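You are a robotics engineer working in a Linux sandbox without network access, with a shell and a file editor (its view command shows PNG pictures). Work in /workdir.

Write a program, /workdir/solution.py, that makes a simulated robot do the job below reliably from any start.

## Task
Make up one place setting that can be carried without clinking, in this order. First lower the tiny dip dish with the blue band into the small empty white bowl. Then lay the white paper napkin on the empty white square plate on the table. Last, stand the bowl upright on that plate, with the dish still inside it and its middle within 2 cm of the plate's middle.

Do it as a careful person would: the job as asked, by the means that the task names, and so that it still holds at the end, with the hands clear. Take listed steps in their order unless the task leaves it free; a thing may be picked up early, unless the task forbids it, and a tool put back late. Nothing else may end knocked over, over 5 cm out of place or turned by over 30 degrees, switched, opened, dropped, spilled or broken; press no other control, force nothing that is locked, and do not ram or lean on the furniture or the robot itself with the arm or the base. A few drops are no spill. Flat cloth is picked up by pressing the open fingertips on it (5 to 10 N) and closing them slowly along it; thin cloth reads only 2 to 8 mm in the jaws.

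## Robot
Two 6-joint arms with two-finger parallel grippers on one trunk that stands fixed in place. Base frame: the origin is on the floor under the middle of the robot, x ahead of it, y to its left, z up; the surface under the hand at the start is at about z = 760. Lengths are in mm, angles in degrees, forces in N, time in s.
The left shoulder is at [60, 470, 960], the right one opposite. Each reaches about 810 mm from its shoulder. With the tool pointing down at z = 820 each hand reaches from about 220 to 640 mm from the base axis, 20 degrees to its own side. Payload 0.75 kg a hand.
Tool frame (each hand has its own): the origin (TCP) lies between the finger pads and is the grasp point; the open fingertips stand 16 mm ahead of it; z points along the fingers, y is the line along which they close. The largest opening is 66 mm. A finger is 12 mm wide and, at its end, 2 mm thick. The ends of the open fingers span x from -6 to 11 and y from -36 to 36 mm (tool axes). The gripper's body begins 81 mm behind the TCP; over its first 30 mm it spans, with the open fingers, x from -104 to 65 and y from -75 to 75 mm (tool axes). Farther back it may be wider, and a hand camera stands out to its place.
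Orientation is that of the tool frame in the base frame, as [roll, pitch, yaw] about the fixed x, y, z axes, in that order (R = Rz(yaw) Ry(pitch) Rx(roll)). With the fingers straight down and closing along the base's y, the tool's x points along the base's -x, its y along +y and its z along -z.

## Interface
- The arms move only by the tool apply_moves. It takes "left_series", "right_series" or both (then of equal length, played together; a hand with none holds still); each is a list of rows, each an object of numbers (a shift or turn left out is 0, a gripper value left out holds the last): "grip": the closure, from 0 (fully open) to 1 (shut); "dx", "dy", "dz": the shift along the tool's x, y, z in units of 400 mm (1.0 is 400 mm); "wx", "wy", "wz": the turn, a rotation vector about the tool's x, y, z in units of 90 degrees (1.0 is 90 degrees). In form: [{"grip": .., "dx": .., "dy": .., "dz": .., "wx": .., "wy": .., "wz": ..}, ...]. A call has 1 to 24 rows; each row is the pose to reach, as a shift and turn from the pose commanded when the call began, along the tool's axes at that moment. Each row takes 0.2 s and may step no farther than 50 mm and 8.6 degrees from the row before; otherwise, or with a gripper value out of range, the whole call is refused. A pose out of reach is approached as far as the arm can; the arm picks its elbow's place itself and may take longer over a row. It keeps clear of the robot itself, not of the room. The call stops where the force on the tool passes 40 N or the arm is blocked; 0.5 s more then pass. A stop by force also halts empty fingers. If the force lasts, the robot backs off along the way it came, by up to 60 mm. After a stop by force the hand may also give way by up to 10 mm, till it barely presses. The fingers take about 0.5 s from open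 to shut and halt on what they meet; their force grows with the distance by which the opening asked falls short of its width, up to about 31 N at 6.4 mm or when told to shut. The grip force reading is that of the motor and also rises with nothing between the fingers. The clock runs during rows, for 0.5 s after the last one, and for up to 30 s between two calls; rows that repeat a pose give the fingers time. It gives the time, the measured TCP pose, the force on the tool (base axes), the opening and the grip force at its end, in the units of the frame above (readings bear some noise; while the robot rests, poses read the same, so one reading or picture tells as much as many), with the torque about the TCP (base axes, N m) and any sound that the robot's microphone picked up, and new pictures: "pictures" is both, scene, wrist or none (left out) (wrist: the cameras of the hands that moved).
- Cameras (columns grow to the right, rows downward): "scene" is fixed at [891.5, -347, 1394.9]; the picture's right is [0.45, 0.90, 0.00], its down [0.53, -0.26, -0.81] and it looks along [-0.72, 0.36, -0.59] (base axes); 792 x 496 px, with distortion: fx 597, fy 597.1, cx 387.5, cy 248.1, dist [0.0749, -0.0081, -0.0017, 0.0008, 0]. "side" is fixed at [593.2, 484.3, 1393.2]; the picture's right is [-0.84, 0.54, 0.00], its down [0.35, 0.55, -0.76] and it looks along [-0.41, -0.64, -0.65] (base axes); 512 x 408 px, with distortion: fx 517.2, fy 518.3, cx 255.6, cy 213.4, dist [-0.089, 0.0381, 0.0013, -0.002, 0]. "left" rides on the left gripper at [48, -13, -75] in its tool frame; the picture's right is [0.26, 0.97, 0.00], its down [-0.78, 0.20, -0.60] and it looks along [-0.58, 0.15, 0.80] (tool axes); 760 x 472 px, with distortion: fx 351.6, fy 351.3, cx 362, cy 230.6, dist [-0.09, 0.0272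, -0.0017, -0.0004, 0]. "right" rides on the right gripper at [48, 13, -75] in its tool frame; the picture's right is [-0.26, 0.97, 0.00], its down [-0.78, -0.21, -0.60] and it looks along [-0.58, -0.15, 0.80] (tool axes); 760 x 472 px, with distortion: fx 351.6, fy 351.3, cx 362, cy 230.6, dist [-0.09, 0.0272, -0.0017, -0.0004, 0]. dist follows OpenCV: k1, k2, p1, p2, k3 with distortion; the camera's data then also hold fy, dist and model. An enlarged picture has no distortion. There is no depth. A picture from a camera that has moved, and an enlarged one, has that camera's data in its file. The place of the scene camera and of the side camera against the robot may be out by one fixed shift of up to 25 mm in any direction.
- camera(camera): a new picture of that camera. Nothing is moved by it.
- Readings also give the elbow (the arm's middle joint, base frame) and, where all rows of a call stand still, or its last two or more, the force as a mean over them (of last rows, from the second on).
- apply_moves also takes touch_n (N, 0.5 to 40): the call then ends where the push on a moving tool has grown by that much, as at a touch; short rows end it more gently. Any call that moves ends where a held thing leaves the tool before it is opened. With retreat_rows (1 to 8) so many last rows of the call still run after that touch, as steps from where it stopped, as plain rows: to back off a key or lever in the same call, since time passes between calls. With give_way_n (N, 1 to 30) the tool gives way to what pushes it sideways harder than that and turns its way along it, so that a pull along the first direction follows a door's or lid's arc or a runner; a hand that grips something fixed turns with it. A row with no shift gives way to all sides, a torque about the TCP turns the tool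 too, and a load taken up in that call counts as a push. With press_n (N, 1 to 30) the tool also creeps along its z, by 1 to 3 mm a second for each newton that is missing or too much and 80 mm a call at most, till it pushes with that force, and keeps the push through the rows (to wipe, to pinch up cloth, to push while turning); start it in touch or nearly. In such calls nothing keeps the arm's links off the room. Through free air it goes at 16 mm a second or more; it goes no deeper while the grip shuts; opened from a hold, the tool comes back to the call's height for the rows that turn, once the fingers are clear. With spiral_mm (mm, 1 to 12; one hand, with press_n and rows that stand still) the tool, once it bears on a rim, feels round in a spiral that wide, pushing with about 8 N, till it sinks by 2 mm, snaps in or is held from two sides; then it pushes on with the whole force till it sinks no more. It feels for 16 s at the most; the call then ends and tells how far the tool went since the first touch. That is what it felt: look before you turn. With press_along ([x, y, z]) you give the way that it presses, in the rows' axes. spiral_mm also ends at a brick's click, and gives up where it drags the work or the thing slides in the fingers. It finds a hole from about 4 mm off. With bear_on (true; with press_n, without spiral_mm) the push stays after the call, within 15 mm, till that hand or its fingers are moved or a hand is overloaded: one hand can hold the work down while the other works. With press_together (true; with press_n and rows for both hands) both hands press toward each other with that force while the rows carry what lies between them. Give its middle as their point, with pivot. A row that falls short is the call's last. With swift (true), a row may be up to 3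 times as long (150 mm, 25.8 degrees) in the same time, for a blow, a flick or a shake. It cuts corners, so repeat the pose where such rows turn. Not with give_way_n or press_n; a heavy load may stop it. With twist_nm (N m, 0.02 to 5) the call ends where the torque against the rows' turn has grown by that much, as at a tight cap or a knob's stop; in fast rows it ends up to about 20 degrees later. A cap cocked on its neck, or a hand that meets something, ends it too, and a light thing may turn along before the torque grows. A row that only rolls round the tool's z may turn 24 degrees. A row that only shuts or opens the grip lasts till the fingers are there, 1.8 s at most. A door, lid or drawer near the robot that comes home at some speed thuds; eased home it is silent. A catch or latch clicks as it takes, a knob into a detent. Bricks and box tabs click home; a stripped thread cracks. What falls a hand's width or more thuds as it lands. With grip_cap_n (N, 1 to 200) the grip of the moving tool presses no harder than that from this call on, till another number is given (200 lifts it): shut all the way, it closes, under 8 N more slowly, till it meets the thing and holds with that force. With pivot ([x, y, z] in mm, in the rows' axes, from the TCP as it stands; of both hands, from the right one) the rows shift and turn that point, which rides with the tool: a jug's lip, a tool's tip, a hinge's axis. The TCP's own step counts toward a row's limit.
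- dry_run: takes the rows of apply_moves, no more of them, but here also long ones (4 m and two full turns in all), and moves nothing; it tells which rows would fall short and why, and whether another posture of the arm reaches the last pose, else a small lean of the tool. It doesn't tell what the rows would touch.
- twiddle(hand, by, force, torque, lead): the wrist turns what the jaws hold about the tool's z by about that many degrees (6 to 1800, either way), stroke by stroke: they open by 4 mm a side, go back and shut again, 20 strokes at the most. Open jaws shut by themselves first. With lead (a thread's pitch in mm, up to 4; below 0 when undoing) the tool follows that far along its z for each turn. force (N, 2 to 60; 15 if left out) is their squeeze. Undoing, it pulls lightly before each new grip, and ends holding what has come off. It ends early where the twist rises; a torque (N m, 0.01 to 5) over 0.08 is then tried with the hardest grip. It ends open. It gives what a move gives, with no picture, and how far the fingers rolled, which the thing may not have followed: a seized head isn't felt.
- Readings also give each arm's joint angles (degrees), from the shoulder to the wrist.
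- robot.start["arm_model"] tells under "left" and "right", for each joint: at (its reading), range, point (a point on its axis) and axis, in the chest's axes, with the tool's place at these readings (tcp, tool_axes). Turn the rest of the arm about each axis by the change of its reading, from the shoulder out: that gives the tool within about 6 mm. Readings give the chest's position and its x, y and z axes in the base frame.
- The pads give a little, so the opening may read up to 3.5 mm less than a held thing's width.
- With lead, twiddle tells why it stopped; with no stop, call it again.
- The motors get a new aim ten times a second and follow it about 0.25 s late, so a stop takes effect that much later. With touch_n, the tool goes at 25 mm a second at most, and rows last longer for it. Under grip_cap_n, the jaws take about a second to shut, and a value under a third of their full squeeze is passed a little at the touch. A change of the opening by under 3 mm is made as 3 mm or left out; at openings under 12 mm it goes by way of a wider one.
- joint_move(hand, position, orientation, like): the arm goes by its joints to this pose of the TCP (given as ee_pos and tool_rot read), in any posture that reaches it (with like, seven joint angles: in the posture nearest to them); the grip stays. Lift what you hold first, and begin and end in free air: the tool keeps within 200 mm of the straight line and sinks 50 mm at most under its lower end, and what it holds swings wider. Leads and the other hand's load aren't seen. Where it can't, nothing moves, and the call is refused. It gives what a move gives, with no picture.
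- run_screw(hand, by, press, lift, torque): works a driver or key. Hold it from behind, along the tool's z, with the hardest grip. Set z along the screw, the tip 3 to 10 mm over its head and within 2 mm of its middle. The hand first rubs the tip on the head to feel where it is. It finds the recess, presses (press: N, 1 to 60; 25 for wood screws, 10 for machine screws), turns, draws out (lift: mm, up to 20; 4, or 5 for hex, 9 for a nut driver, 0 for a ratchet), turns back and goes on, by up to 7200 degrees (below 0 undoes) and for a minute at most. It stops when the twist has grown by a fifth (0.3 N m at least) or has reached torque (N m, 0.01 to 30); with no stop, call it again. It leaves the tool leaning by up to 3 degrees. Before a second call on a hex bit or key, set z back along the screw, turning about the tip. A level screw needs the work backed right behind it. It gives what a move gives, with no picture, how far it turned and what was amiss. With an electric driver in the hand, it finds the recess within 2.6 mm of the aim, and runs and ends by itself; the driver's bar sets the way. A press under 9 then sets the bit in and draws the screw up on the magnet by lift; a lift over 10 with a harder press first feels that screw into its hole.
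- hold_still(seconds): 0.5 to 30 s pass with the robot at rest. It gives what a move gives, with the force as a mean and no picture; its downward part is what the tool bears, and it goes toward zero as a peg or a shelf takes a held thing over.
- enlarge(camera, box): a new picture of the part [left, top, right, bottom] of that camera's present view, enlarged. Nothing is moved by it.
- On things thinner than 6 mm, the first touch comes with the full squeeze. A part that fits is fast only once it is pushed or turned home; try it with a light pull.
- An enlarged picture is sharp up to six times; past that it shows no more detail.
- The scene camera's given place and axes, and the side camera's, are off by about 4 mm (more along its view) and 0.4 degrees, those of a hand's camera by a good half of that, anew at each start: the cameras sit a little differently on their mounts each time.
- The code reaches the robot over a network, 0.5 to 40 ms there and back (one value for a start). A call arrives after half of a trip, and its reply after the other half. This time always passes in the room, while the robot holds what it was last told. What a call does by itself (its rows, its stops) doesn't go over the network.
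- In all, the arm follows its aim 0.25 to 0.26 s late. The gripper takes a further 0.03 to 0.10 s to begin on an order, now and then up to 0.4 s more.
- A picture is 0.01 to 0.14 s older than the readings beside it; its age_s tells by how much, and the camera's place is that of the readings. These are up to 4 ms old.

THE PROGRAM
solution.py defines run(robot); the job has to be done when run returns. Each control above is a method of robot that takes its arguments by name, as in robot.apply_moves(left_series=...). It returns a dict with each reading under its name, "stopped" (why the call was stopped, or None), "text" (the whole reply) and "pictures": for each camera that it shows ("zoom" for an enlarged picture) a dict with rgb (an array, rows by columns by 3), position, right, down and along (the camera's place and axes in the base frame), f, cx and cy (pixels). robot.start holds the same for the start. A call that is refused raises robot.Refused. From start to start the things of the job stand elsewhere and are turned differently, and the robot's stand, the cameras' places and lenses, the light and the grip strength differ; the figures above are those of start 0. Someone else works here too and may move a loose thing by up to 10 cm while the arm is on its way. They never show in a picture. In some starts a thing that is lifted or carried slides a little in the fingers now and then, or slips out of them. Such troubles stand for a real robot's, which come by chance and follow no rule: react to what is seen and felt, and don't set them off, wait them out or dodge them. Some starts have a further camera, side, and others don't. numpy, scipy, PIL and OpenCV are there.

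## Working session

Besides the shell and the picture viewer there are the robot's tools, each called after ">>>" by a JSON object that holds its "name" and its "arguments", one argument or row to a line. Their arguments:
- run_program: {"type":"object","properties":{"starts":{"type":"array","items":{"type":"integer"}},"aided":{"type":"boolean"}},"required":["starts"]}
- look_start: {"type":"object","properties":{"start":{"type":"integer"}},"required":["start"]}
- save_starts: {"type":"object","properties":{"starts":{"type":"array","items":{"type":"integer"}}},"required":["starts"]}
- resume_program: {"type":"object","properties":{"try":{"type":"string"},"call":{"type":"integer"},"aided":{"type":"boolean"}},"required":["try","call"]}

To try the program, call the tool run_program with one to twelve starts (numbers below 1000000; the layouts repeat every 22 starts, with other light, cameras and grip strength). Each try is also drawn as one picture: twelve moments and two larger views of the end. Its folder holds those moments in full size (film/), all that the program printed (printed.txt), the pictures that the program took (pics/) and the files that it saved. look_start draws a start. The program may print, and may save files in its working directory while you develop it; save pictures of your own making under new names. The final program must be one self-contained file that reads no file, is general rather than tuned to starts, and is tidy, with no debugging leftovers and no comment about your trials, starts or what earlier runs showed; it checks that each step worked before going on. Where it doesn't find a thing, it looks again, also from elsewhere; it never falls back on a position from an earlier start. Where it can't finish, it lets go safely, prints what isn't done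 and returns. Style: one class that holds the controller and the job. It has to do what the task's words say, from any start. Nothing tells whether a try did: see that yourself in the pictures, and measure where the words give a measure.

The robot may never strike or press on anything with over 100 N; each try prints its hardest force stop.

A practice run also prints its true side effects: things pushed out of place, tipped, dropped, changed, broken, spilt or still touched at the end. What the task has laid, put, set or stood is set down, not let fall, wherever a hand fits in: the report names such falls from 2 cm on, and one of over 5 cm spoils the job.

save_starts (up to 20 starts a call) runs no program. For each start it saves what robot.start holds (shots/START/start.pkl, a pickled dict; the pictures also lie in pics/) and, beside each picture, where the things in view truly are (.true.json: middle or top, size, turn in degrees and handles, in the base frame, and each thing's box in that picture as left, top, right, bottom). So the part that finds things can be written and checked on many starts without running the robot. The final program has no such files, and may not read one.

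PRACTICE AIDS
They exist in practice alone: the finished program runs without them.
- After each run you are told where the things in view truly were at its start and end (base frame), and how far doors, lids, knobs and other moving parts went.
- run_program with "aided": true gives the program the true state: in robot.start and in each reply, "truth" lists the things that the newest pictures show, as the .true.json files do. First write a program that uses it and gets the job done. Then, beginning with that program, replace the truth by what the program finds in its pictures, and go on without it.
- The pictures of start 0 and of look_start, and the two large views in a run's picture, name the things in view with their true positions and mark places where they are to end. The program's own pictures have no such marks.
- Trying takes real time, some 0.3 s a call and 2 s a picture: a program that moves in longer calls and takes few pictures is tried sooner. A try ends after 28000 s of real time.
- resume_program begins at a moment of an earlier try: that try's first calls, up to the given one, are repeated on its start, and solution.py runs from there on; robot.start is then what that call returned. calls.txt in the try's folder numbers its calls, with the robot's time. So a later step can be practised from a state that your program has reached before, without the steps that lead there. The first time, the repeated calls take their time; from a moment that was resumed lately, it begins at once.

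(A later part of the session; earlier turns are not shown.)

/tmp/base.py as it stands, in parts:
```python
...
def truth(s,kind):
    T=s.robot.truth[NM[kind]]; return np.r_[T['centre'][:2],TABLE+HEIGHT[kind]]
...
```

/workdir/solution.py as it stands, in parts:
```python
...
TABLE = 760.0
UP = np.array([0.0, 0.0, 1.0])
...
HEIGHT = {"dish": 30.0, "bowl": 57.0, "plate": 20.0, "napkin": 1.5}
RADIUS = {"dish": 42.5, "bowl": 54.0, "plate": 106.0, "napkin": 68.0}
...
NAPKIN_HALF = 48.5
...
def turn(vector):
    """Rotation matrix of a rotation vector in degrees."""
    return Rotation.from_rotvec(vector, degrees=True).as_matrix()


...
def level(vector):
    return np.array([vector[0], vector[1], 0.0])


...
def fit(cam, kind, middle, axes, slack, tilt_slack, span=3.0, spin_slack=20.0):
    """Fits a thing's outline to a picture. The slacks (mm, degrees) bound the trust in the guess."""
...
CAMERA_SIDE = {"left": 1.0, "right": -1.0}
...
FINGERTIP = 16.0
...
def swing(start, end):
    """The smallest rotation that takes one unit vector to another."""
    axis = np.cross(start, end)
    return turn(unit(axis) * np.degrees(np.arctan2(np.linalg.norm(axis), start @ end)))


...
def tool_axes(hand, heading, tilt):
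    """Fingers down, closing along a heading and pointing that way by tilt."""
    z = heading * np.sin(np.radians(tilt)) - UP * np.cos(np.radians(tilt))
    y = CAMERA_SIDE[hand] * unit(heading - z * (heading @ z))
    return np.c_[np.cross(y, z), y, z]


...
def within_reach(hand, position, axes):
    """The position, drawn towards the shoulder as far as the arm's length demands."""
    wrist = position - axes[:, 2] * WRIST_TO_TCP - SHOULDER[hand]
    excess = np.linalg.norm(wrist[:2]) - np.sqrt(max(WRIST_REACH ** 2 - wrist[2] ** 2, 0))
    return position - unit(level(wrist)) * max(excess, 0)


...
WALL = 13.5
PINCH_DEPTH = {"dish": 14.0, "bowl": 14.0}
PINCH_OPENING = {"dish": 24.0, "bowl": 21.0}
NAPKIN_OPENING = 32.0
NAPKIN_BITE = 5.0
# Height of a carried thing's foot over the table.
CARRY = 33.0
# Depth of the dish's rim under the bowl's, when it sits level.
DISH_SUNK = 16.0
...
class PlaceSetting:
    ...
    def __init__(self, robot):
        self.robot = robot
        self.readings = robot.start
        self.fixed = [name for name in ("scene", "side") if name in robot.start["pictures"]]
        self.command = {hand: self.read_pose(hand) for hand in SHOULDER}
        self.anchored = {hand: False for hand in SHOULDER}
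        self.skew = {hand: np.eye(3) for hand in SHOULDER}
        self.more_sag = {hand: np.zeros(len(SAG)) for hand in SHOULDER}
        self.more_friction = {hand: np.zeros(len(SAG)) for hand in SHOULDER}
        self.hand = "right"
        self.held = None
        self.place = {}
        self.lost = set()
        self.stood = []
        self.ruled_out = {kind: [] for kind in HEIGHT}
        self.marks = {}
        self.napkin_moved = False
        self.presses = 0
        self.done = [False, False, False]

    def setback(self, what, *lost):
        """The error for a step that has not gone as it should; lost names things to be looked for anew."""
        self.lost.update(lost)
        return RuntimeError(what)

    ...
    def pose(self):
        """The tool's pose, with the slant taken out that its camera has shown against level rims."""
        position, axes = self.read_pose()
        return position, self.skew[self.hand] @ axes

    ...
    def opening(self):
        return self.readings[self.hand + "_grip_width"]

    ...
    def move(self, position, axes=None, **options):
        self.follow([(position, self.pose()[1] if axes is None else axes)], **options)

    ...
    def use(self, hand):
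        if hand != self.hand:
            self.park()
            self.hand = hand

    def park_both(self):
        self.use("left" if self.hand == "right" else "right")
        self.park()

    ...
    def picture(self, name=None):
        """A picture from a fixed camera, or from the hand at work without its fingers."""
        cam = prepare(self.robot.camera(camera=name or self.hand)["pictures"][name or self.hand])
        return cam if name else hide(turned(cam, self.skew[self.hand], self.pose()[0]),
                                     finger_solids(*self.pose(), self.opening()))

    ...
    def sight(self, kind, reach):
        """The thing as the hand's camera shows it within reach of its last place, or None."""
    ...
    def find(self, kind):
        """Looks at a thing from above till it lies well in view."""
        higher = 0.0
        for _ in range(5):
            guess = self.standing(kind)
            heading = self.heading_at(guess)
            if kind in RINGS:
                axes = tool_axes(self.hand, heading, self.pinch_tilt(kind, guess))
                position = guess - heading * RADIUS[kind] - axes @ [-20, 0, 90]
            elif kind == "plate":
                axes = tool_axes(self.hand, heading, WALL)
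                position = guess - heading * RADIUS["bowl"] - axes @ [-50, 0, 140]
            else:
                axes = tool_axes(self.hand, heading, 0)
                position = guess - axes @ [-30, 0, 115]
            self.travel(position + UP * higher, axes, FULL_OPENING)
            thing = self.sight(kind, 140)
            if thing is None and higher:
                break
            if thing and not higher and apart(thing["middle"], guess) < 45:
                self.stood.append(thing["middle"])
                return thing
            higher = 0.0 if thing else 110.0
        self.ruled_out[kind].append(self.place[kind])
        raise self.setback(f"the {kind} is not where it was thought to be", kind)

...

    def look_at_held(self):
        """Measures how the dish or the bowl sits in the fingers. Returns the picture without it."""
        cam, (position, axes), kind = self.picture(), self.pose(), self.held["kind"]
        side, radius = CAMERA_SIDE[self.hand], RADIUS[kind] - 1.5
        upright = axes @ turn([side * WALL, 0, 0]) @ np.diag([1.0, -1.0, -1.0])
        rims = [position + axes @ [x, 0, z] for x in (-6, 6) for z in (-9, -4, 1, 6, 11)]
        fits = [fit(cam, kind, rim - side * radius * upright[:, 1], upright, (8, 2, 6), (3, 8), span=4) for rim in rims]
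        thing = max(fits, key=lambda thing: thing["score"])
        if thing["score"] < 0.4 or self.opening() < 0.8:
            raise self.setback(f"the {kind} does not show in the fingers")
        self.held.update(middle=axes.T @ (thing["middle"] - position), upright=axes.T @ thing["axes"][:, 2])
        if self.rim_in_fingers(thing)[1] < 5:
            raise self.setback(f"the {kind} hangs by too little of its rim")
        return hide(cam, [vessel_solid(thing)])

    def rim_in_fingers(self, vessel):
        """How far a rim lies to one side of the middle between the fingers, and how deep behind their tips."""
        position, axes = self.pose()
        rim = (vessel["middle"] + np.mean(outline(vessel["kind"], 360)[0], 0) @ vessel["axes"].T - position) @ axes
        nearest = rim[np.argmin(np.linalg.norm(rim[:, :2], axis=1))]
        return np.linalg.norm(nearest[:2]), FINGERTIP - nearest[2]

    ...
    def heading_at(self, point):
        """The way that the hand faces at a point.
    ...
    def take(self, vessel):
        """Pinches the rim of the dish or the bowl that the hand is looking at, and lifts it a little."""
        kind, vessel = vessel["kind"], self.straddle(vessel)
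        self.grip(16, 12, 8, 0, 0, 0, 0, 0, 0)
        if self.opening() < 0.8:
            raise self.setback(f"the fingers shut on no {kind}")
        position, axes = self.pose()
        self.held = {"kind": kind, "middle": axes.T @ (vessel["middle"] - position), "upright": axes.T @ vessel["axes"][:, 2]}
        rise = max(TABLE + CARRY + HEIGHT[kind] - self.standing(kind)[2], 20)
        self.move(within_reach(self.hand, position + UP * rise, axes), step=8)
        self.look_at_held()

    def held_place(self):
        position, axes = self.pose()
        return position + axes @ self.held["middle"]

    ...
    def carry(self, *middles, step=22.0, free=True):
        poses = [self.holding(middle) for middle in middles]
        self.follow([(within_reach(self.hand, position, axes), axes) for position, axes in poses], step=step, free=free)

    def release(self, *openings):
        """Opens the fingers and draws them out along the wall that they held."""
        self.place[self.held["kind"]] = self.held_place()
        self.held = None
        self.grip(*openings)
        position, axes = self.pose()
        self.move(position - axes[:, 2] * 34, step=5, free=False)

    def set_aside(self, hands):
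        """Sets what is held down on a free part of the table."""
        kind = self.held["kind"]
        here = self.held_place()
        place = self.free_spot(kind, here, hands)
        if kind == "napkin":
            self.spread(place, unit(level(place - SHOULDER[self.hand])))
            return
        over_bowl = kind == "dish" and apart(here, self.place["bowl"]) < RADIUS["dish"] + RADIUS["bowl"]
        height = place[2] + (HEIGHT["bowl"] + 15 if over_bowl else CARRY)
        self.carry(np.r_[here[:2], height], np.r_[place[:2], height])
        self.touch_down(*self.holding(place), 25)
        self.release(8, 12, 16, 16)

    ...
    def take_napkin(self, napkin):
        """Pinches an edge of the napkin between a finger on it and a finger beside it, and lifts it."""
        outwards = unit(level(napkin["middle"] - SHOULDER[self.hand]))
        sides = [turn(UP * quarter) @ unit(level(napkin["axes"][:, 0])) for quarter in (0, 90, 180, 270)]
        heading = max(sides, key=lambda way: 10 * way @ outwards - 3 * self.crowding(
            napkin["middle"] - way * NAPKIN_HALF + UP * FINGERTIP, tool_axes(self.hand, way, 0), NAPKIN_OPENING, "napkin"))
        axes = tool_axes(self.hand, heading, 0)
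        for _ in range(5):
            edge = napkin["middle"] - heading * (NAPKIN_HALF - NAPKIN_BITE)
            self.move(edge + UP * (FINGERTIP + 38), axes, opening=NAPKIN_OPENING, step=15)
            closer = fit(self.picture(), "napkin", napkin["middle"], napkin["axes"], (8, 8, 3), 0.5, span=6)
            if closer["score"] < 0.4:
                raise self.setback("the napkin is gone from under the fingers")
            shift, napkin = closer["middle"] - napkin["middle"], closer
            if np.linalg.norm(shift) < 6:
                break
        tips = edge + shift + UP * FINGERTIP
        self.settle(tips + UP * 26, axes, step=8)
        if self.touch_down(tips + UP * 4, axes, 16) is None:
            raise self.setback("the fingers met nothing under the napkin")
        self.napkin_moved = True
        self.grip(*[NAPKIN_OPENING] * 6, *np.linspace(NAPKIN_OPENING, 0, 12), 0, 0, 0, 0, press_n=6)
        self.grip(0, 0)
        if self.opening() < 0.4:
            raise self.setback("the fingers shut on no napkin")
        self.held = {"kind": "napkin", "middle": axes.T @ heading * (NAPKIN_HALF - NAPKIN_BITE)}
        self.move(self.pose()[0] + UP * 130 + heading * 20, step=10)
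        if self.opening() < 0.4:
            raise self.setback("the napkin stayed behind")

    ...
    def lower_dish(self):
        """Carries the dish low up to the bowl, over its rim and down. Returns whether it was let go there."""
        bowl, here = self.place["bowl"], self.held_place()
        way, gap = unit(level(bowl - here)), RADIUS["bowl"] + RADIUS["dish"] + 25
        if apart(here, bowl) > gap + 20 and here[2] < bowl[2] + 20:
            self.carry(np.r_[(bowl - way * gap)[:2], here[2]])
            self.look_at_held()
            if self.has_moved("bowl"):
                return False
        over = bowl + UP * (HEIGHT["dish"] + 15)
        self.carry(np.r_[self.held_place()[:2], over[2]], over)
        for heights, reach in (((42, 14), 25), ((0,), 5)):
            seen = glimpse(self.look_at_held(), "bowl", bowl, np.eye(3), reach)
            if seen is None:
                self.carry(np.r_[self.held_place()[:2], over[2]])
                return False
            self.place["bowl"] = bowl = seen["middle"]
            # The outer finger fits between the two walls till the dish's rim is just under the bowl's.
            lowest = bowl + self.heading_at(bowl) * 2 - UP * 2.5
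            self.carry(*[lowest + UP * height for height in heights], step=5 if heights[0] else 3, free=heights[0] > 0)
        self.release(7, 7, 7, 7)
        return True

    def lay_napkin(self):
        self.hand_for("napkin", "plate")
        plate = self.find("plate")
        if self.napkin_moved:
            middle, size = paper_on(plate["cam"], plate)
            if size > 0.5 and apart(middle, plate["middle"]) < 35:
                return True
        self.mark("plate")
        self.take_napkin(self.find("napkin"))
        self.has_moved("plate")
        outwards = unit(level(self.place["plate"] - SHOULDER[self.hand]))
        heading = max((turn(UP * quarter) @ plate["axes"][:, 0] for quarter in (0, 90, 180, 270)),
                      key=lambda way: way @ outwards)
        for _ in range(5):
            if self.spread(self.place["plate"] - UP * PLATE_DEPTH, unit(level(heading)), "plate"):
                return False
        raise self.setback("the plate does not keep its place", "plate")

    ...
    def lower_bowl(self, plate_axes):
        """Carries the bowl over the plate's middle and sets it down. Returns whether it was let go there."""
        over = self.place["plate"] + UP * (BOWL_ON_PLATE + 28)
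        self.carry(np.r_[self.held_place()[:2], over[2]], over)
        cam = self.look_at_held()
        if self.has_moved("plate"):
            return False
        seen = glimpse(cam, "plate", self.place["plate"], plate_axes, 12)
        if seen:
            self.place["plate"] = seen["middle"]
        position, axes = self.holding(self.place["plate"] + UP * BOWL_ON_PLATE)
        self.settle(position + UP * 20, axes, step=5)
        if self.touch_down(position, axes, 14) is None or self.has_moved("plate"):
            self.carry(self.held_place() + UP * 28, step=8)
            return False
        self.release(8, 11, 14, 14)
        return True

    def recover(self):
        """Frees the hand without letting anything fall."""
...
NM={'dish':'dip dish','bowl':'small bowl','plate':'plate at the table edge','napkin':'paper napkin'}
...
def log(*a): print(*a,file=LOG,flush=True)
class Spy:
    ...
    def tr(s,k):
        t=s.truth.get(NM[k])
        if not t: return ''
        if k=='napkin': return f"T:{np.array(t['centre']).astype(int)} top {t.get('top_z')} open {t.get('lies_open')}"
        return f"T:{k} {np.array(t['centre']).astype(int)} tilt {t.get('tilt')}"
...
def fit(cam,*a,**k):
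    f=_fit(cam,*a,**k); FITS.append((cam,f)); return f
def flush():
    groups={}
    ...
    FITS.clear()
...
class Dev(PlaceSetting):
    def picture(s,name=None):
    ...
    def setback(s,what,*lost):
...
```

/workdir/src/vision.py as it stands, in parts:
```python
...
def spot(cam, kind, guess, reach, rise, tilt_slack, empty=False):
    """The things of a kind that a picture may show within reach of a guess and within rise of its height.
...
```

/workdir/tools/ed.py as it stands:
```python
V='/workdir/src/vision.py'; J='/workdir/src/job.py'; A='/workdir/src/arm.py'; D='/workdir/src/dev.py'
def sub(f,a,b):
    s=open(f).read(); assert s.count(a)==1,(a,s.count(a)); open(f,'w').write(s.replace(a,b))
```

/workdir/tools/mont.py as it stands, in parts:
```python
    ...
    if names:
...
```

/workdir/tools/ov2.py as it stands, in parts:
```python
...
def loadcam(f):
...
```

```bash
cd /workdir && tools/lg runs/022_start7/log.txt; python3 tools/mont.py 4 390 runs/022_start7/x_{0,1,2,3}_scene.jpg runs/022_start7/x_{0,1,2,3}_side.jpg
```

```text
 01_l_bowl b0.70 s0.70 v0.91 [374.4 80.9 809.3] lean 1.3 T:bowl [373 77 788] tilt 0
 02_l_dish b0.00 s0.89 v1.00 [371.2 84.8 798.1] lean 2.2 T:dish [373 77 786] tilt 0
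top [-16.2 -37.1 -9. ] seat [-13.4 -38.8 -15. ] high [-32.7 -94.5 -0. ] x [32.7 94.5 0. ]
 03_l_bowl b0.69 s0.69 v0.38 [369.8 80.6 818.3] lean 0.1 T:bowl [373 77 788] tilt 0
aim [353.6 43.5 825.3]
 shot 0 [353.6 42.6 825.2] [2.8, -3.8, 5.9] T:dish [373 77 786] tilt 0 T:bowl [373 77 788] tilt 0
aim [354.6 42.9 823.2]
 shot 1 [354.2 42. 821.6] [-13.2, 17.9, 1] T:dish [373 77 786] tilt 0 T:bowl [373 77 788] tilt 0
aim [355.5 42.3 821.1]
 shot 2 [356.2 41. 821.6] [5.7, -9.8, 2.1] T:dish [373 77 786] tilt 0 T:bowl [373 77 788] tilt 0
aim [356.4 41.8 819.3]
 shot 3 [356. 41.9 818. ] [-8, 10.9, 5] T:dish [373 77 786] tilt 0 T:bowl [372 77 788] tilt 0
 shot 4 [355.8 42.2 863.9] [-0.8, 1.3, -8.6] T:dish [372 77 786] tilt 0 T:bowl [372 77 788] tilt 0
```

View /workdir/view/a.png

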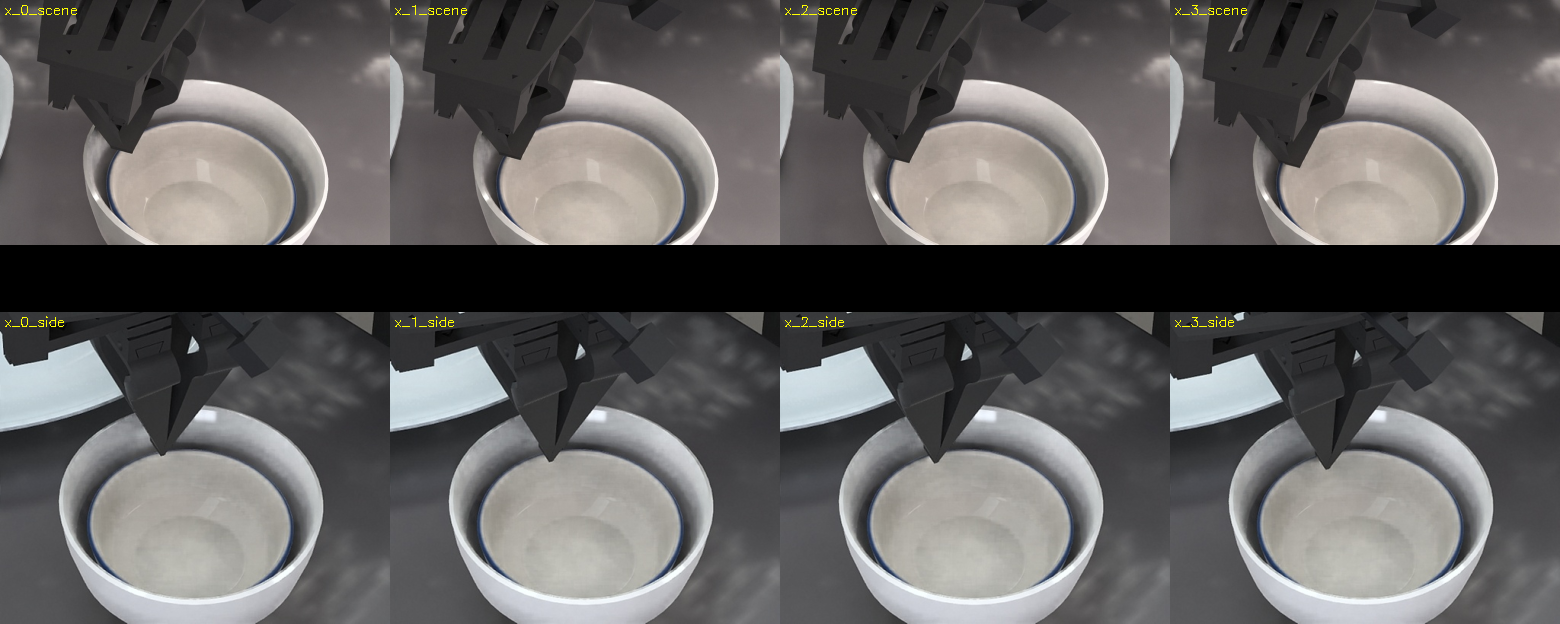

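```bash
cd /workdir && tools/lg runs/021_start6/log.txt | grep -v 'scene_\|side_' | sed -n '19,125p' | grep -v '_plate\|paper' | cut -c1-120; tools/lg runs/021_start8/log.txt | grep -v 'scene_\|side_' | sed -n '7,24p'| cut -c1-120
```

```text
 18_r_dish b0.89 s0.89 v1.00 [563.6 -103.4 783.2] lean 2.4 T:dish [568 -110 775] tilt 0
[29 t52] right take dish
 19_r_dish b0.85 s0.85 v0.73 [567. -98.3 787.4] lean 0.6 T:dish [568 -110 775] tilt 0
 20_r_dish b0.00 s0.87 v0.69 [566.4 -98.2 786.5] lean 0.1 T:dish [568 -110 775] tilt 0
 rim_in_fingers [1. 13.2] w 24.4
 21_r_dish b0.00 s0.77 v0.51 [567.3 -97.7 804. ] lean 7.4 T:dish [565 -110 796] tilt 8
 rim_in_fingers [1.7 8.1] w 8.5
 held [-0.1 -41.1 21.2] [-3. -33.3 -94.3] gf 25.0
[38 t61] right lower_dish 
 23_r_dish b0.00 s0.91 v0.51 [489.8 -28.9 804.3] lean 1.3 T:dish [490 -44 793] tilt 3
 rim_in_fingers [1.9 9. ] w 8.5
 held [-0.6 -41.3 20. ] [-1. -32.7 -94.5] gf 24.6
 25_r_dish b0.00 s0.77 v0.50 [398.8 50.2 855.8] lean 0.7 T:dish [399 38 843] tilt 4
 rim_in_fingers [2.1 8.7] w 8.5
 held [-0.8 -41.4 20.4] [-0.8 -32.9 -94.4] gf 25.3
 26_r_bowl b0.00 s0.42 v0.32 [403.5 54.5 806.5] lean 0.3 T:bowl [401 40 788] tilt 0
 27_r_dish b0.00 s0.79 v0.51 [405.4 54.1 818.2] lean 7.2 T:dish [410 42 806] tilt 5
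 rim_in_fingers [1.4 3.4] w 3.2
!!!! SETBACK the dish hangs by too little of its rim ()
[45 t70] right recover 
[45 t70] right set_aside 
 touch_down -6.2263808583139735 w 3.0
[48 t80] right release 
[53 t87] right nest_dish 
 28_r_bowl b0.86 s0.86 v0.90 [406. 52.1 814.2] lean 1.7 T:bowl [405 41 788] tilt 0
 29_r_dish b0.00 s0.22 v0.99 [399.5 46. 799.2] lean 21.7 T:dish [508 -58 775] tilt 0
 32_r_dish b0.92 s0.92 v1.00 [506.7 -48.6 785.9] lean 0.9 T:dish [508 -58 775] tilt 0
[59 t91] right take dish
 33_r_dish b0.92 s0.92 v0.73 [507.2 -45.7 787.7] lean 0.2 T:dish [508 -58 775] tilt 0
 34_r_dish b0.00 s0.86 v0.68 [507. -45.8 787.4] lean 0.2 T:dish [508 -58 775] tilt 0
 rim_in_fingers [1.7 13. ] w 24.4
 35_r_dish b0.00 s0.88 v0.50 [512.6 -44.5 821.3] lean 5.5 T:dish [511 -56 810] tilt 6
 rim_in_fingers [1.2 11.4] w 8.3
 held [-0.3 -40.5 17.9] [-0. -33.4 -94.2] gf 24.8
[68 t100] right lower_dish 
 37_r_dish b0.00 s0.91 v0.51 [497.6 -28.8 822.1] lean 0.9 T:dish [498 -43 812] tilt 1
 rim_in_fingers [2. 8.9] w 8.3
 held [-0.5 -41.5 19.8] [-0.4 -32.1 -94.7] gf 25.1
 39_r_dish b0.00 s0.71 v0.51 [403.6 49.6 854.4] lean 1.8 T:dish [404 38 844] tilt 3
 rim_in_fingers [1.5 7.6] w 8.3
 held [-0.9 -40.9 21.3] [-3.5 -32.5 -94.5] gf 25.3
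 40_r_bowl b0.00 s0.61 v0.35 [402.1 51.1 816.4] lean 0.1 T:bowl [405 41 788] tilt 0
 41_r_dish b0.00 s0.77 v0.51 [404.5 51.1 827.2] lean 2.1 T:dish [407 39 816] tilt 3
 rim_in_fingers [1.9 8.8] w 8.3
 held [-0.5 -41.4 20.1] [0.2 -32.4 -94.6] gf 24.5
 42_r_bowl b0.00 s0.61 v0.29 [400.1 50.9 814.3] lean 0.1 T:bowl [405 41 788] tilt 0
[76 t110] right release 
[78 t114] right nest_dish 
 43_l_bowl b0.82 s0.82 v0.85 [399. 46.2 819.2] lean 1.5 T:bowl [400 38 788] tilt 0
 44_l_dish b0.00 s0.87 v0.90 [399.1 42.2 807.8] lean 27.4 T:dish [392 33 791] tilt 28
[82 t122] left level_dish bowl dish
 45_l_bowl b0.75 s0.75 v0.41 [400.7 43.2 820.4] lean 0.3 T:bowl [400 38 788] tilt 0
[87 t133] left nest_dish 
 46_l_bowl b0.80 s0.80 v0.86 [400.6 43.2 818. ] lean 1.6 T:bowl [399 37 788] tilt 0
 47_l_dish b0.00 s0.88 v0.95 [397.4 44.1 805.7] lean 9.6 T:dish [396 37 789] tilt 11
[90 t136] left lay_napkin 
 51_r_napkin b0.74 s0.74 v0.78 [378.5 -343.9 757.8] lean 0.0 T:[390 -340 761] top 764.0 open 1.0
[97 t145] right take_napkin napkin
 52_r_napkin b0.00 s0.48 v0.71 [382. -345.3 757.8] lean 0.0 T:[390 -340 761] top 764.0 open 1.0
 touch_down -0.3688024151059608 w 31.3
!!!! SETBACK the fingers shut on no napkin ()
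[104 t159] right recover 
[106 t162] right lay_napkin 
 56_r_napkin b0.79 s0.79 v0.89 [369.2 -343.5 753.1] lean 0.0 T:[382 -341 761] top 764.0 open 1.0
[114 t169] right take_napkin napkin
 57_r_napkin b0.00 s0.44 v0.75 [374.4 -343.8 753.9] lean 0.0 T:[382 -341 761] top 764.0 open 1.0
 touch_down 3.4687494974318724 w 31.5
!!!! SETBACK the fingers shut on no napkin ()
[122 t184] right recover 
[124 t187] right lay_napkin 
 61_r_napkin b0.45 s0.55 v0.97 [374.4 -340.6 752.2] lean 0.0 T:[386 -339 761] top 765.0 open 1.0
[132 t194] right take_napkin napkin
 62_r_napkin b0.00 s0.44 v0.72 [379.8 -344.5 752.7] lean 0.0 T:[386 -339 761] top 765.0 open 1.0
 63_r_napkin b0.00 s0.35 v0.79 [379.1 -348.4 752.9] lean 0.0 T:[386 -339 761] top 765.0 open 1.0
!!!! SETBACK the napkin is gone from under the fingers ()
[136 t198] right recover 
[138 t201] right lay_napkin 
 67_r_napkin b0.62 s0.62 v0.92 [374.4 -340.3 752. ] lean 0.0 T:[386 -339 761] top 765.0 open 1.0
[145 t207] right take_napkin napkin
 68_r_napkin b0.00 s0.45 v0.71 [380. -344.2 752.5] lean 0.0 T:[386 -339 761] top 765.0 open 1.0
 69_r_napkin b0.00 s0.37 v0.77 [379.5 -347.7 752.7] lean 0.0 T:[386 -339 761] top 765.0 open 1.0
!!!! SETBACK the napkin is gone from under the fingers ()
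[149 t211] right recover 
[151 t214] right lay_napkin 
 73_r_napkin b0.58 s0.58 v0.92 [375.3 -340.3 752.7] lean 0.0 T:[386 -339 761] top 765.0 open 1.0
[158 t220] right take_napkin napkin
 74_r_napkin b0.00 s0.43 v0.73 [380. -341.6 753.2] lean 0.0 T:[386 -339 761] top 765.0 open 1.0
 touch_down 4.071292260582595 w 32.2
!!!! SETBACK the fingers shut on no napkin ()
[167 t236] right recover 
[169 t239] right lay_napkin 
 78_r_napkin b0.70 s0.70 v0.95 [381.4 -331.9 750.7] lean 0.0 T:[394 -332 761] top 765.0 open 1.0
[177 t246] right take_napkin napkin
 79_r_napkin b0.00 s0.73 v0.74 [385.4 -321.6 750.7] lean 0.0 T:[394 -332 761] top 765.0 open 1.0
 80_r_napkin b0.00 s0.76 v0.70 [388.3 -321. 750.6] lean 0.0 T:[394 -332 761] top 765.0 open 1.0
 touch_down 6.783335489412252 w 32.2
[12 t24] left take dish
 14_l_dish b0.94 s0.94 v0.73 [528.9 20.6 792.4] lean 0.2 T:dish [531 22 775] tilt 0
 15_l_dish b0.00 s0.88 v0.66 [529.3 19.9 792.2] lean 0.2 T:dish [531 22 775] tilt 0
 rim_in_fingers [1.1 13.8] w 23.9
 16_l_dish b0.00 s0.93 v0.54 [531.2 21. 813.8] lean 3.3 T:dish [531 23 797] tilt 4
 rim_in_fingers [1.1 6.8] w 1.9
 held [3.4 39. 19.6] [4.4 26.2 -96.4] gf 32.2
[24 t36] left lower_dish 
 19_l_dish b0.00 s0.94 v0.54 [505.8 28.5 816.1] lean 0.1 T:dish [506 31 799] tilt 1
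 rim_in_fingers [1.2 6.5] w 1.9
 held [3.4 38.9 20. ] [4.4 26.4 -96.4] gf 32.4
 22_l_dish b0.00 s0.93 v0.54 [392.5 73.3 861.3] lean 0.5 T:dish [390 76 843] tilt 2
 rim_in_fingers [1.7 5.7] w 1.9
 held [3.5 38.3 20.7] [5. 26.1 -96.4] gf 31.4
 23_l_bowl b0.00 s0.44 v0.31 [389.1 68.7 822.5] lean 0.0 T:bowl [388 74 788] tilt 0
 24_l_dish b0.00 s0.91 v0.54 [388.9 69.9 833.3] lean 0.4 T:dish [387 73 814] tilt 2
 rim_in_fingers [1.5 6. ] w 1.9
 held [3.4 38.5 20.6] [5. 26.6 -96.3] gf 32.4
```

```bash
cd /workdir && python3 tools/mont.py 3 520 runs/021_start6/{51,52,56,57,61,79}_r_napkin.jpg
```

```text
(no output)
```

View /workdir/view/a.png

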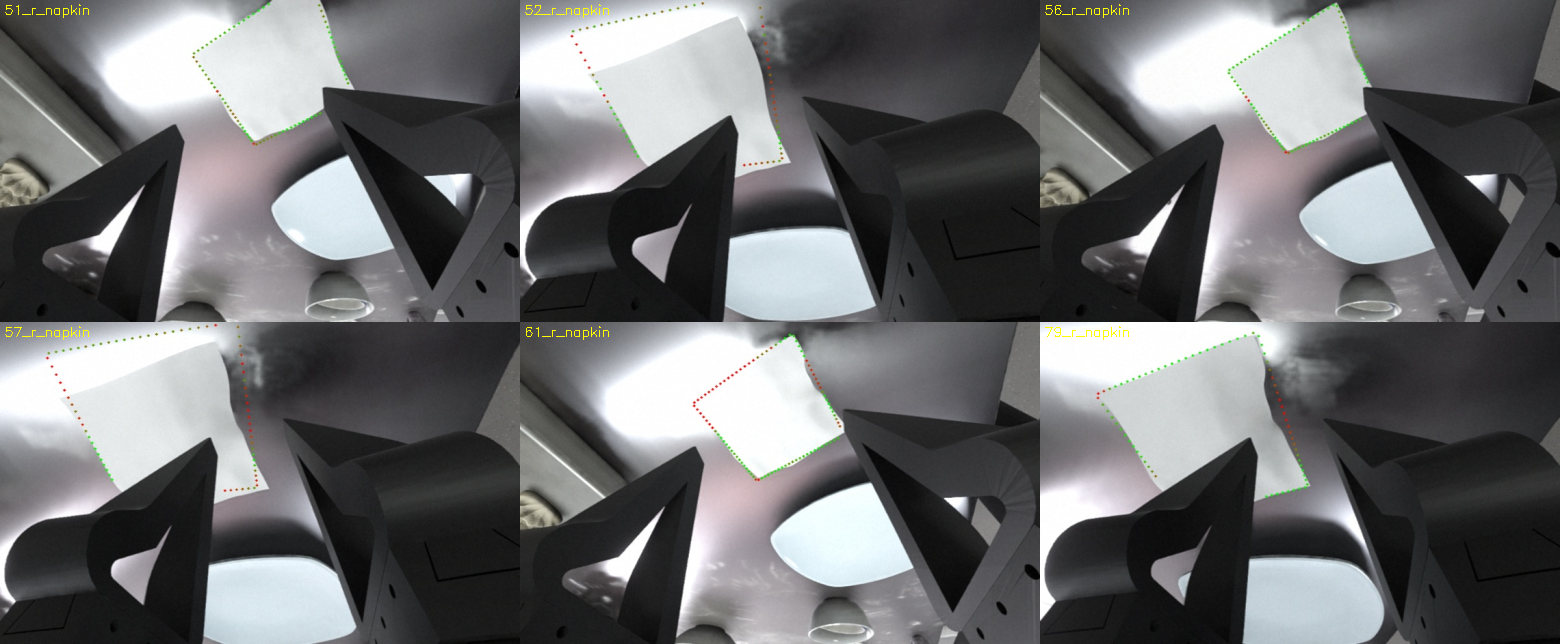

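```bash
cd /workdir && cat > /tmp/np.py <<'E'
exec(open('/workdir/tools/ov2.py').read().split("if __name__")[0])
import glob,re
for f in sorted(glob.glob('/workdir/runs/0[12][017]*/*_r_napkin.pkl')):
    try: d,cam=loadcam(f)
    except Exception as e: continue
    t0=d['things'][0]
    if 'b' in t0: continue
    g=d['place']['napkin']
    ts=spot(cam,'napkin',g,40,8,0.5,True)
    T=np.array(d['truth']['paper napkin']['centre'])
    print(f[14:-13],'fit s%.2f'%t0['score'],t0['middle']-T,'spot',*['b%.2f s%.2f %s'%(t['belief'],t['score'],t['middle']-T) for t in ts[:2]])
E
python3 /tmp/np.py
```

```text
017_start0/32 fit s0.60 [-5.  -9.3  3.5] spot b0.76 s0.83 [-6.7  0.8 -1.5] b0.75 s0.82 [-6.5  0.8 -1.6]
017_start14/31 fit s0.72 [-1.  -3.9  5.8] spot b0.64 s0.70 [ 0.1 -4.3  1.3] b0.45 s0.75 [ -0.3 -16.2   8.6]
020_start1/39 fit s0.62 [-3.8  2.1 -1.8] spot b0.47 s0.65 [ -2.5 -10.7   3.8] b0.43 s0.60 [-4.3  2.1 -0. ]
020_start17/35 fit s0.73 [-3.7 -2.   3.7] spot b0.75 s0.75 [-2.8 -1.8 -0.9] b0.48 s0.69 [ -1.7 -13.8   5.8]
020_start4/32 fit s0.75 [-2.4 -3.6  2.7] spot b0.54 s0.75 [-1.9 -3.6  1. ] b0.50 s0.73 [ -1.5 -13.3   5.6]
020_start5/39 fit s0.76 [-2.3 -0.3  2.2] spot b0.63 s0.74 [-2.1 -0.1  1. ] b0.60 s0.71 [-1.4  0.2 -1.2]
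020_start5/40 fit s0.74 [-1.7  0.2  2.4] spot b0.65 s0.73 [-1.3  0.3  1.6] b0.53 s0.73 [ -1.1 -11.4   8.7]
021_start2/30 fit s0.70 [-3.2  2.4  2.5] spot b0.59 s0.73 [-2.2  2.4 -2.3] b0.43 s0.69 [-1.6 -8.1  4.3]
021_start3/31 fit s0.63 [-4.6 -3.3  1.3] spot b0.75 s0.80 [-3.6 -3.3 -5.2] b0.74 s0.80 [-3.4 -3.3 -5.3]
021_start5/36 fit s0.74 [-2.4 -1.   4.6] spot b0.65 s0.74 [-1.6 -0.5  0.5] b0.65 s0.73 [-1.5 -0.4  0.5]
021_start6/52 fit s0.48 [-8.  -5.3 -3.2] spot b0.84 s0.84 [-8.  10.6 -9.9] b0.84 s0.84 [-8.2 10.6 -9.7]
021_start6/57 fit s0.44 [-7.6 -2.8 -7.1] spot b0.74 s0.77 [ -6.1  12.3 -12.6] b0.73 s0.77 [ -6.1  12.4 -12.6]
021_start6/62 fit s0.44 [-6.2 -5.5 -8.3] spot b0.73 s0.74 [-7.2 12.3 -9.9] b0.72 s0.76 [ -5.7  13.3 -13.6]
021_start6/63 fit s0.35 [-6.9 -9.4 -8.1] spot b0.76 s0.76 [ -7.2  12.  -13.2] b0.70 s0.75 [-8.2 11.  -9.4]
021_start6/68 fit s0.45 [-6.  -5.2 -8.5] spot b0.73 s0.74 [ -7.4  12.2 -10.1] b0.73 s0.77 [ -6.1  13.  -13.8]
021_start6/69 fit s0.37 [-6.5 -8.7 -8.3] spot b0.76 s0.76 [ -6.8  11.5 -13.3] b0.75 s0.75 [-7.9 10.5 -9.5]
021_start6/74 fit s0.43 [-6.  -2.6 -7.8] spot b0.74 s0.75 [-7.1 11.6 -9.3] b0.73 s0.77 [ -5.8  12.5 -13.1]
021_start6/79 fit s0.73 [ -8.6  10.4 -10.3] spot b0.73 s0.74 [ -8.2  10.8 -10. ] b0.73 s0.74 [ -7.2  11.5 -11.9]
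021_start6/80 fit s0.76 [ -5.7  11.  -10.4] spot b0.74 s0.75 [ -5.   11.5 -11.8] b0.69 s0.71 [-5.5 10.9 -7.5]
021_start7/46 fit s0.72 [-1.9  6.3 -8.7] spot b0.68 s0.70 [-2.   6.5 -9.4] b0.55 s0.72 [-2.2 -5.9 -2.4]
021_start8/32 fit s0.52 [-2.4 -0.9  0.4] spot b0.73 s0.75 [-3.7  6.1 -2. ] b0.61 s0.71 [-2.9  6.6 -4. ]
021_start8/33 fit s0.76 [-3.8  5.1  0.6] spot b0.65 s0.76 [-4.   5.3  0.9] b0.51 s0.74 [-4.6  5.1  3.2]
021_start8/34 fit s0.74 [-3.1  6.   0.8] spot b0.57 s0.74 [-1.3 -5.4  5.3] b0.56 s0.73 [-3.2  6.   1.2]
```

```bash
cd /workdir && python3 - <<'E'
exec(open('/workdir/tools/ed.py').read())
sub(J,'''        axes = tool_axes(self.hand, heading, 0)
        for _ in range(5):
            edge = napkin["middle"] - heading * (NAPKIN_HALF - NAPKIN_BITE)
            self.move(edge + UP * (FINGERTIP + 38), axes, opening=NAPKIN_OPENING, step=15)
            closer = fit(self.picture(), "napkin", napkin["middle"], napkin["axes"], (8, 8, 3), 0.5, span=6)
            if closer["score"] < 0.4:
                raise self.setback("the napkin is gone from under the fingers")
            shift, napkin = closer["middle"] - napkin["middle"], closer
            if np.linalg.norm(shift) < 6:
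                break
''','''        axes = tool_axes(self.hand, heading, NAPKIN_TILTS[self.pinches % len(NAPKIN_TILTS)])
        for _ in range(3):
            edge = napkin["middle"] - heading * (NAPKIN_HALF - NAPKIN_BITE)
            self.move(edge + UP * (FINGERTIP + 38), axes, opening=NAPKIN_OPENING, step=15)
            closer = self.sight("napkin", 50)
            if closer is None:
                raise self.setback("the napkin is gone from under the fingers")
            shift, napkin = closer["middle"] - napkin["middle"], closer
            if np.linalg.norm(level(shift)) < 15:
                break
''')
sub(J,'''        self.napkin_moved = True
''','''        self.pinches += 1
''')
sub(J,'''        self.napkin_moved = False
''','''        self.pinches = 0
''')
sub(J,'''        if self.napkin_moved:''','''        if self.pinches:''')
sub(J,'''NAPKIN_BITE = 5.0
''','''NAPKIN_BITE = 5.0
# Both fingertips have to bear for the paper to fold; each new pinch leans the tool a little differently.
NAPKIN_TILTS = (0.0, -2.5, 2.5)
''')
# release of the dish follows the grip's width
sub(J,'''            lowest = bowl + self.heading_at(bowl) * 2 - UP * 2.5''','''            lowest = bowl + self.heading_at(bowl) * (1 + self.opening() / 2) - UP * 2.5''')
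sub(J,'''        self.release(7, 7, 7, 7)''','''        self.release(5, 5, 5, 5)''')
sub(J,'''    def release(self, *openings):
        """Opens the fingers and draws them out along the wall that they held."""
        self.place[self.held["kind"]] = self.held_place()
        self.held = None
        self.grip(*openings)''','''    def release(self, *slacks):
        """Opens the fingers by so much and draws them out along the wall that they held."""
        self.place[self.held["kind"]] = self.held_place()
        self.held = None
        self.grip(*(self.opening() + np.array(slacks)))''')
sub(J,'self.release(8, 12, 16, 16)','self.release(5, 9, 13, 13)')
sub(J,'self.release(8, 11, 14, 14)','self.release(5, 8, 11, 11)')
# shallow hold is judged only where the thing can be set down at once
sub(J,'''    def look_at_held(self):
        """Measures how the dish or the bowl sits in the fingers. Returns the picture without it."""
        cam, (position, axes), kind = self.picture(), self.pose(), self.held["kind"]
        side, radius = CAMERA_SIDE[self.hand], RADIUS[kind] - 1.5
        upright = axes @ turn([side * WALL, 0, 0]) @ np.diag([1.0, -1.0, -1.0])
        rims = [position + axes @ [x, 0, z] for x in (-6, 6) for z in (-9, -4, 1, 6, 11)]
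        fits = [fit(cam, kind, rim - side * radius * upright[:, 1], upright, (8, 2, 6), (3, 8), span=4) for rim in rims]
        thing = max(fits, key=lambda thing: thing["score"])
''','''    def look_at_held(self, least_depth=0.0):
        """Measures how the dish or the bowl sits in the fingers. Returns the picture without it."""
        cam, (position, axes), kind = self.picture(), self.pose(), self.held["kind"]
        side, radius = CAMERA_SIDE[self.hand], RADIUS[kind] - 1.5
        square = axes @ turn([side * WALL, 0, 0]) @ np.diag([1.0, -1.0, -1.0])
        before = swing(square[:, 2], axes @ self.held["upright"]) @ square
        guesses = [(self.held_place(), before)] + [
            (position + axes @ [x, 0, z] - side * radius * frame[:, 1], frame)
            for frame in (square, before) for x in (-6, 6) for z in (-9, -4, 1, 6, 11)]
        thing = max((fit(cam, kind, *guess, (8, 2, 6), (3, 8), span=4) for guess in guesses),
                    key=lambda thing: thing["score"] - np.linalg.norm(thing["middle"] - self.held_place()) / 100)
''')
sub(J,'''        if self.rim_in_fingers(thing)[1] < 5:''','''        if self.rim_in_fingers(thing)[1] < least_depth:''')
sub(J,'''        self.move(within_reach(self.hand, position + UP * rise, axes), step=8)
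        self.look_at_held()''','''        self.move(within_reach(self.hand, position + UP * rise, axes), step=8)
        self.look_at_held(SAFE_DEPTH)''')
sub(J,'''            self.carry(np.r_[(bowl - way * gap)[:2], here[2]])
            self.look_at_held()''','''            self.carry(np.r_[(bowl - way * gap)[:2], here[2]])
            self.look_at_held(SAFE_DEPTH)''')
sub(J,'''PINCH_OPENING = ''','''SAFE_DEPTH = 5.0
PINCH_OPENING = ''')
E
cat > src/exp_nap.py <<'E'


def run(robot):
    global NAPKIN_TILTS
    s=CUR[0]=Dev(Spy(robot)); 
    for k in NM: s.place[k]=np.r_[s.robot.truth[NM[k]]['centre'][:2],TABLE+HEIGHT[k]]
    s.park_both(); s.use('right'); s.find('plate')
    grip=s.grip
    def spy(*o,**k):
        z=s.pose()[0][2]; grip(*o,**k); log('     grip z %.1f -> %.1f'%(z,s.pose()[0][2]),'w',s.opening(),'lean %.1f'%np.degrees(np.arcsin(-s.pose()[1][2,1])))
    s.grip=spy
    for t in TILTS:
        NAPKIN_TILTS=(t,)
        try:
            n=s.find('napkin'); c=np.array(s.robot.truth[NM['napkin']]['centre']); s.take_napkin(n); s.picture('scene'); log('RESULT',t,'ok w',s.opening(),s.robot.tr('napkin')); break
        except RuntimeError as e:
            s.recover(); s.picture('scene'); log('RESULT',t,'failed',str(e)[:30],np.array(s.robot.truth[NM['napkin']]['centre'])-c)
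    flush()
E
(cat src/{vision,arm,job,dev,exp_nap}.py; echo 'TILTS=(-7,-5,-3,-1,1)') > solution.py
```

```text
(no output)
```

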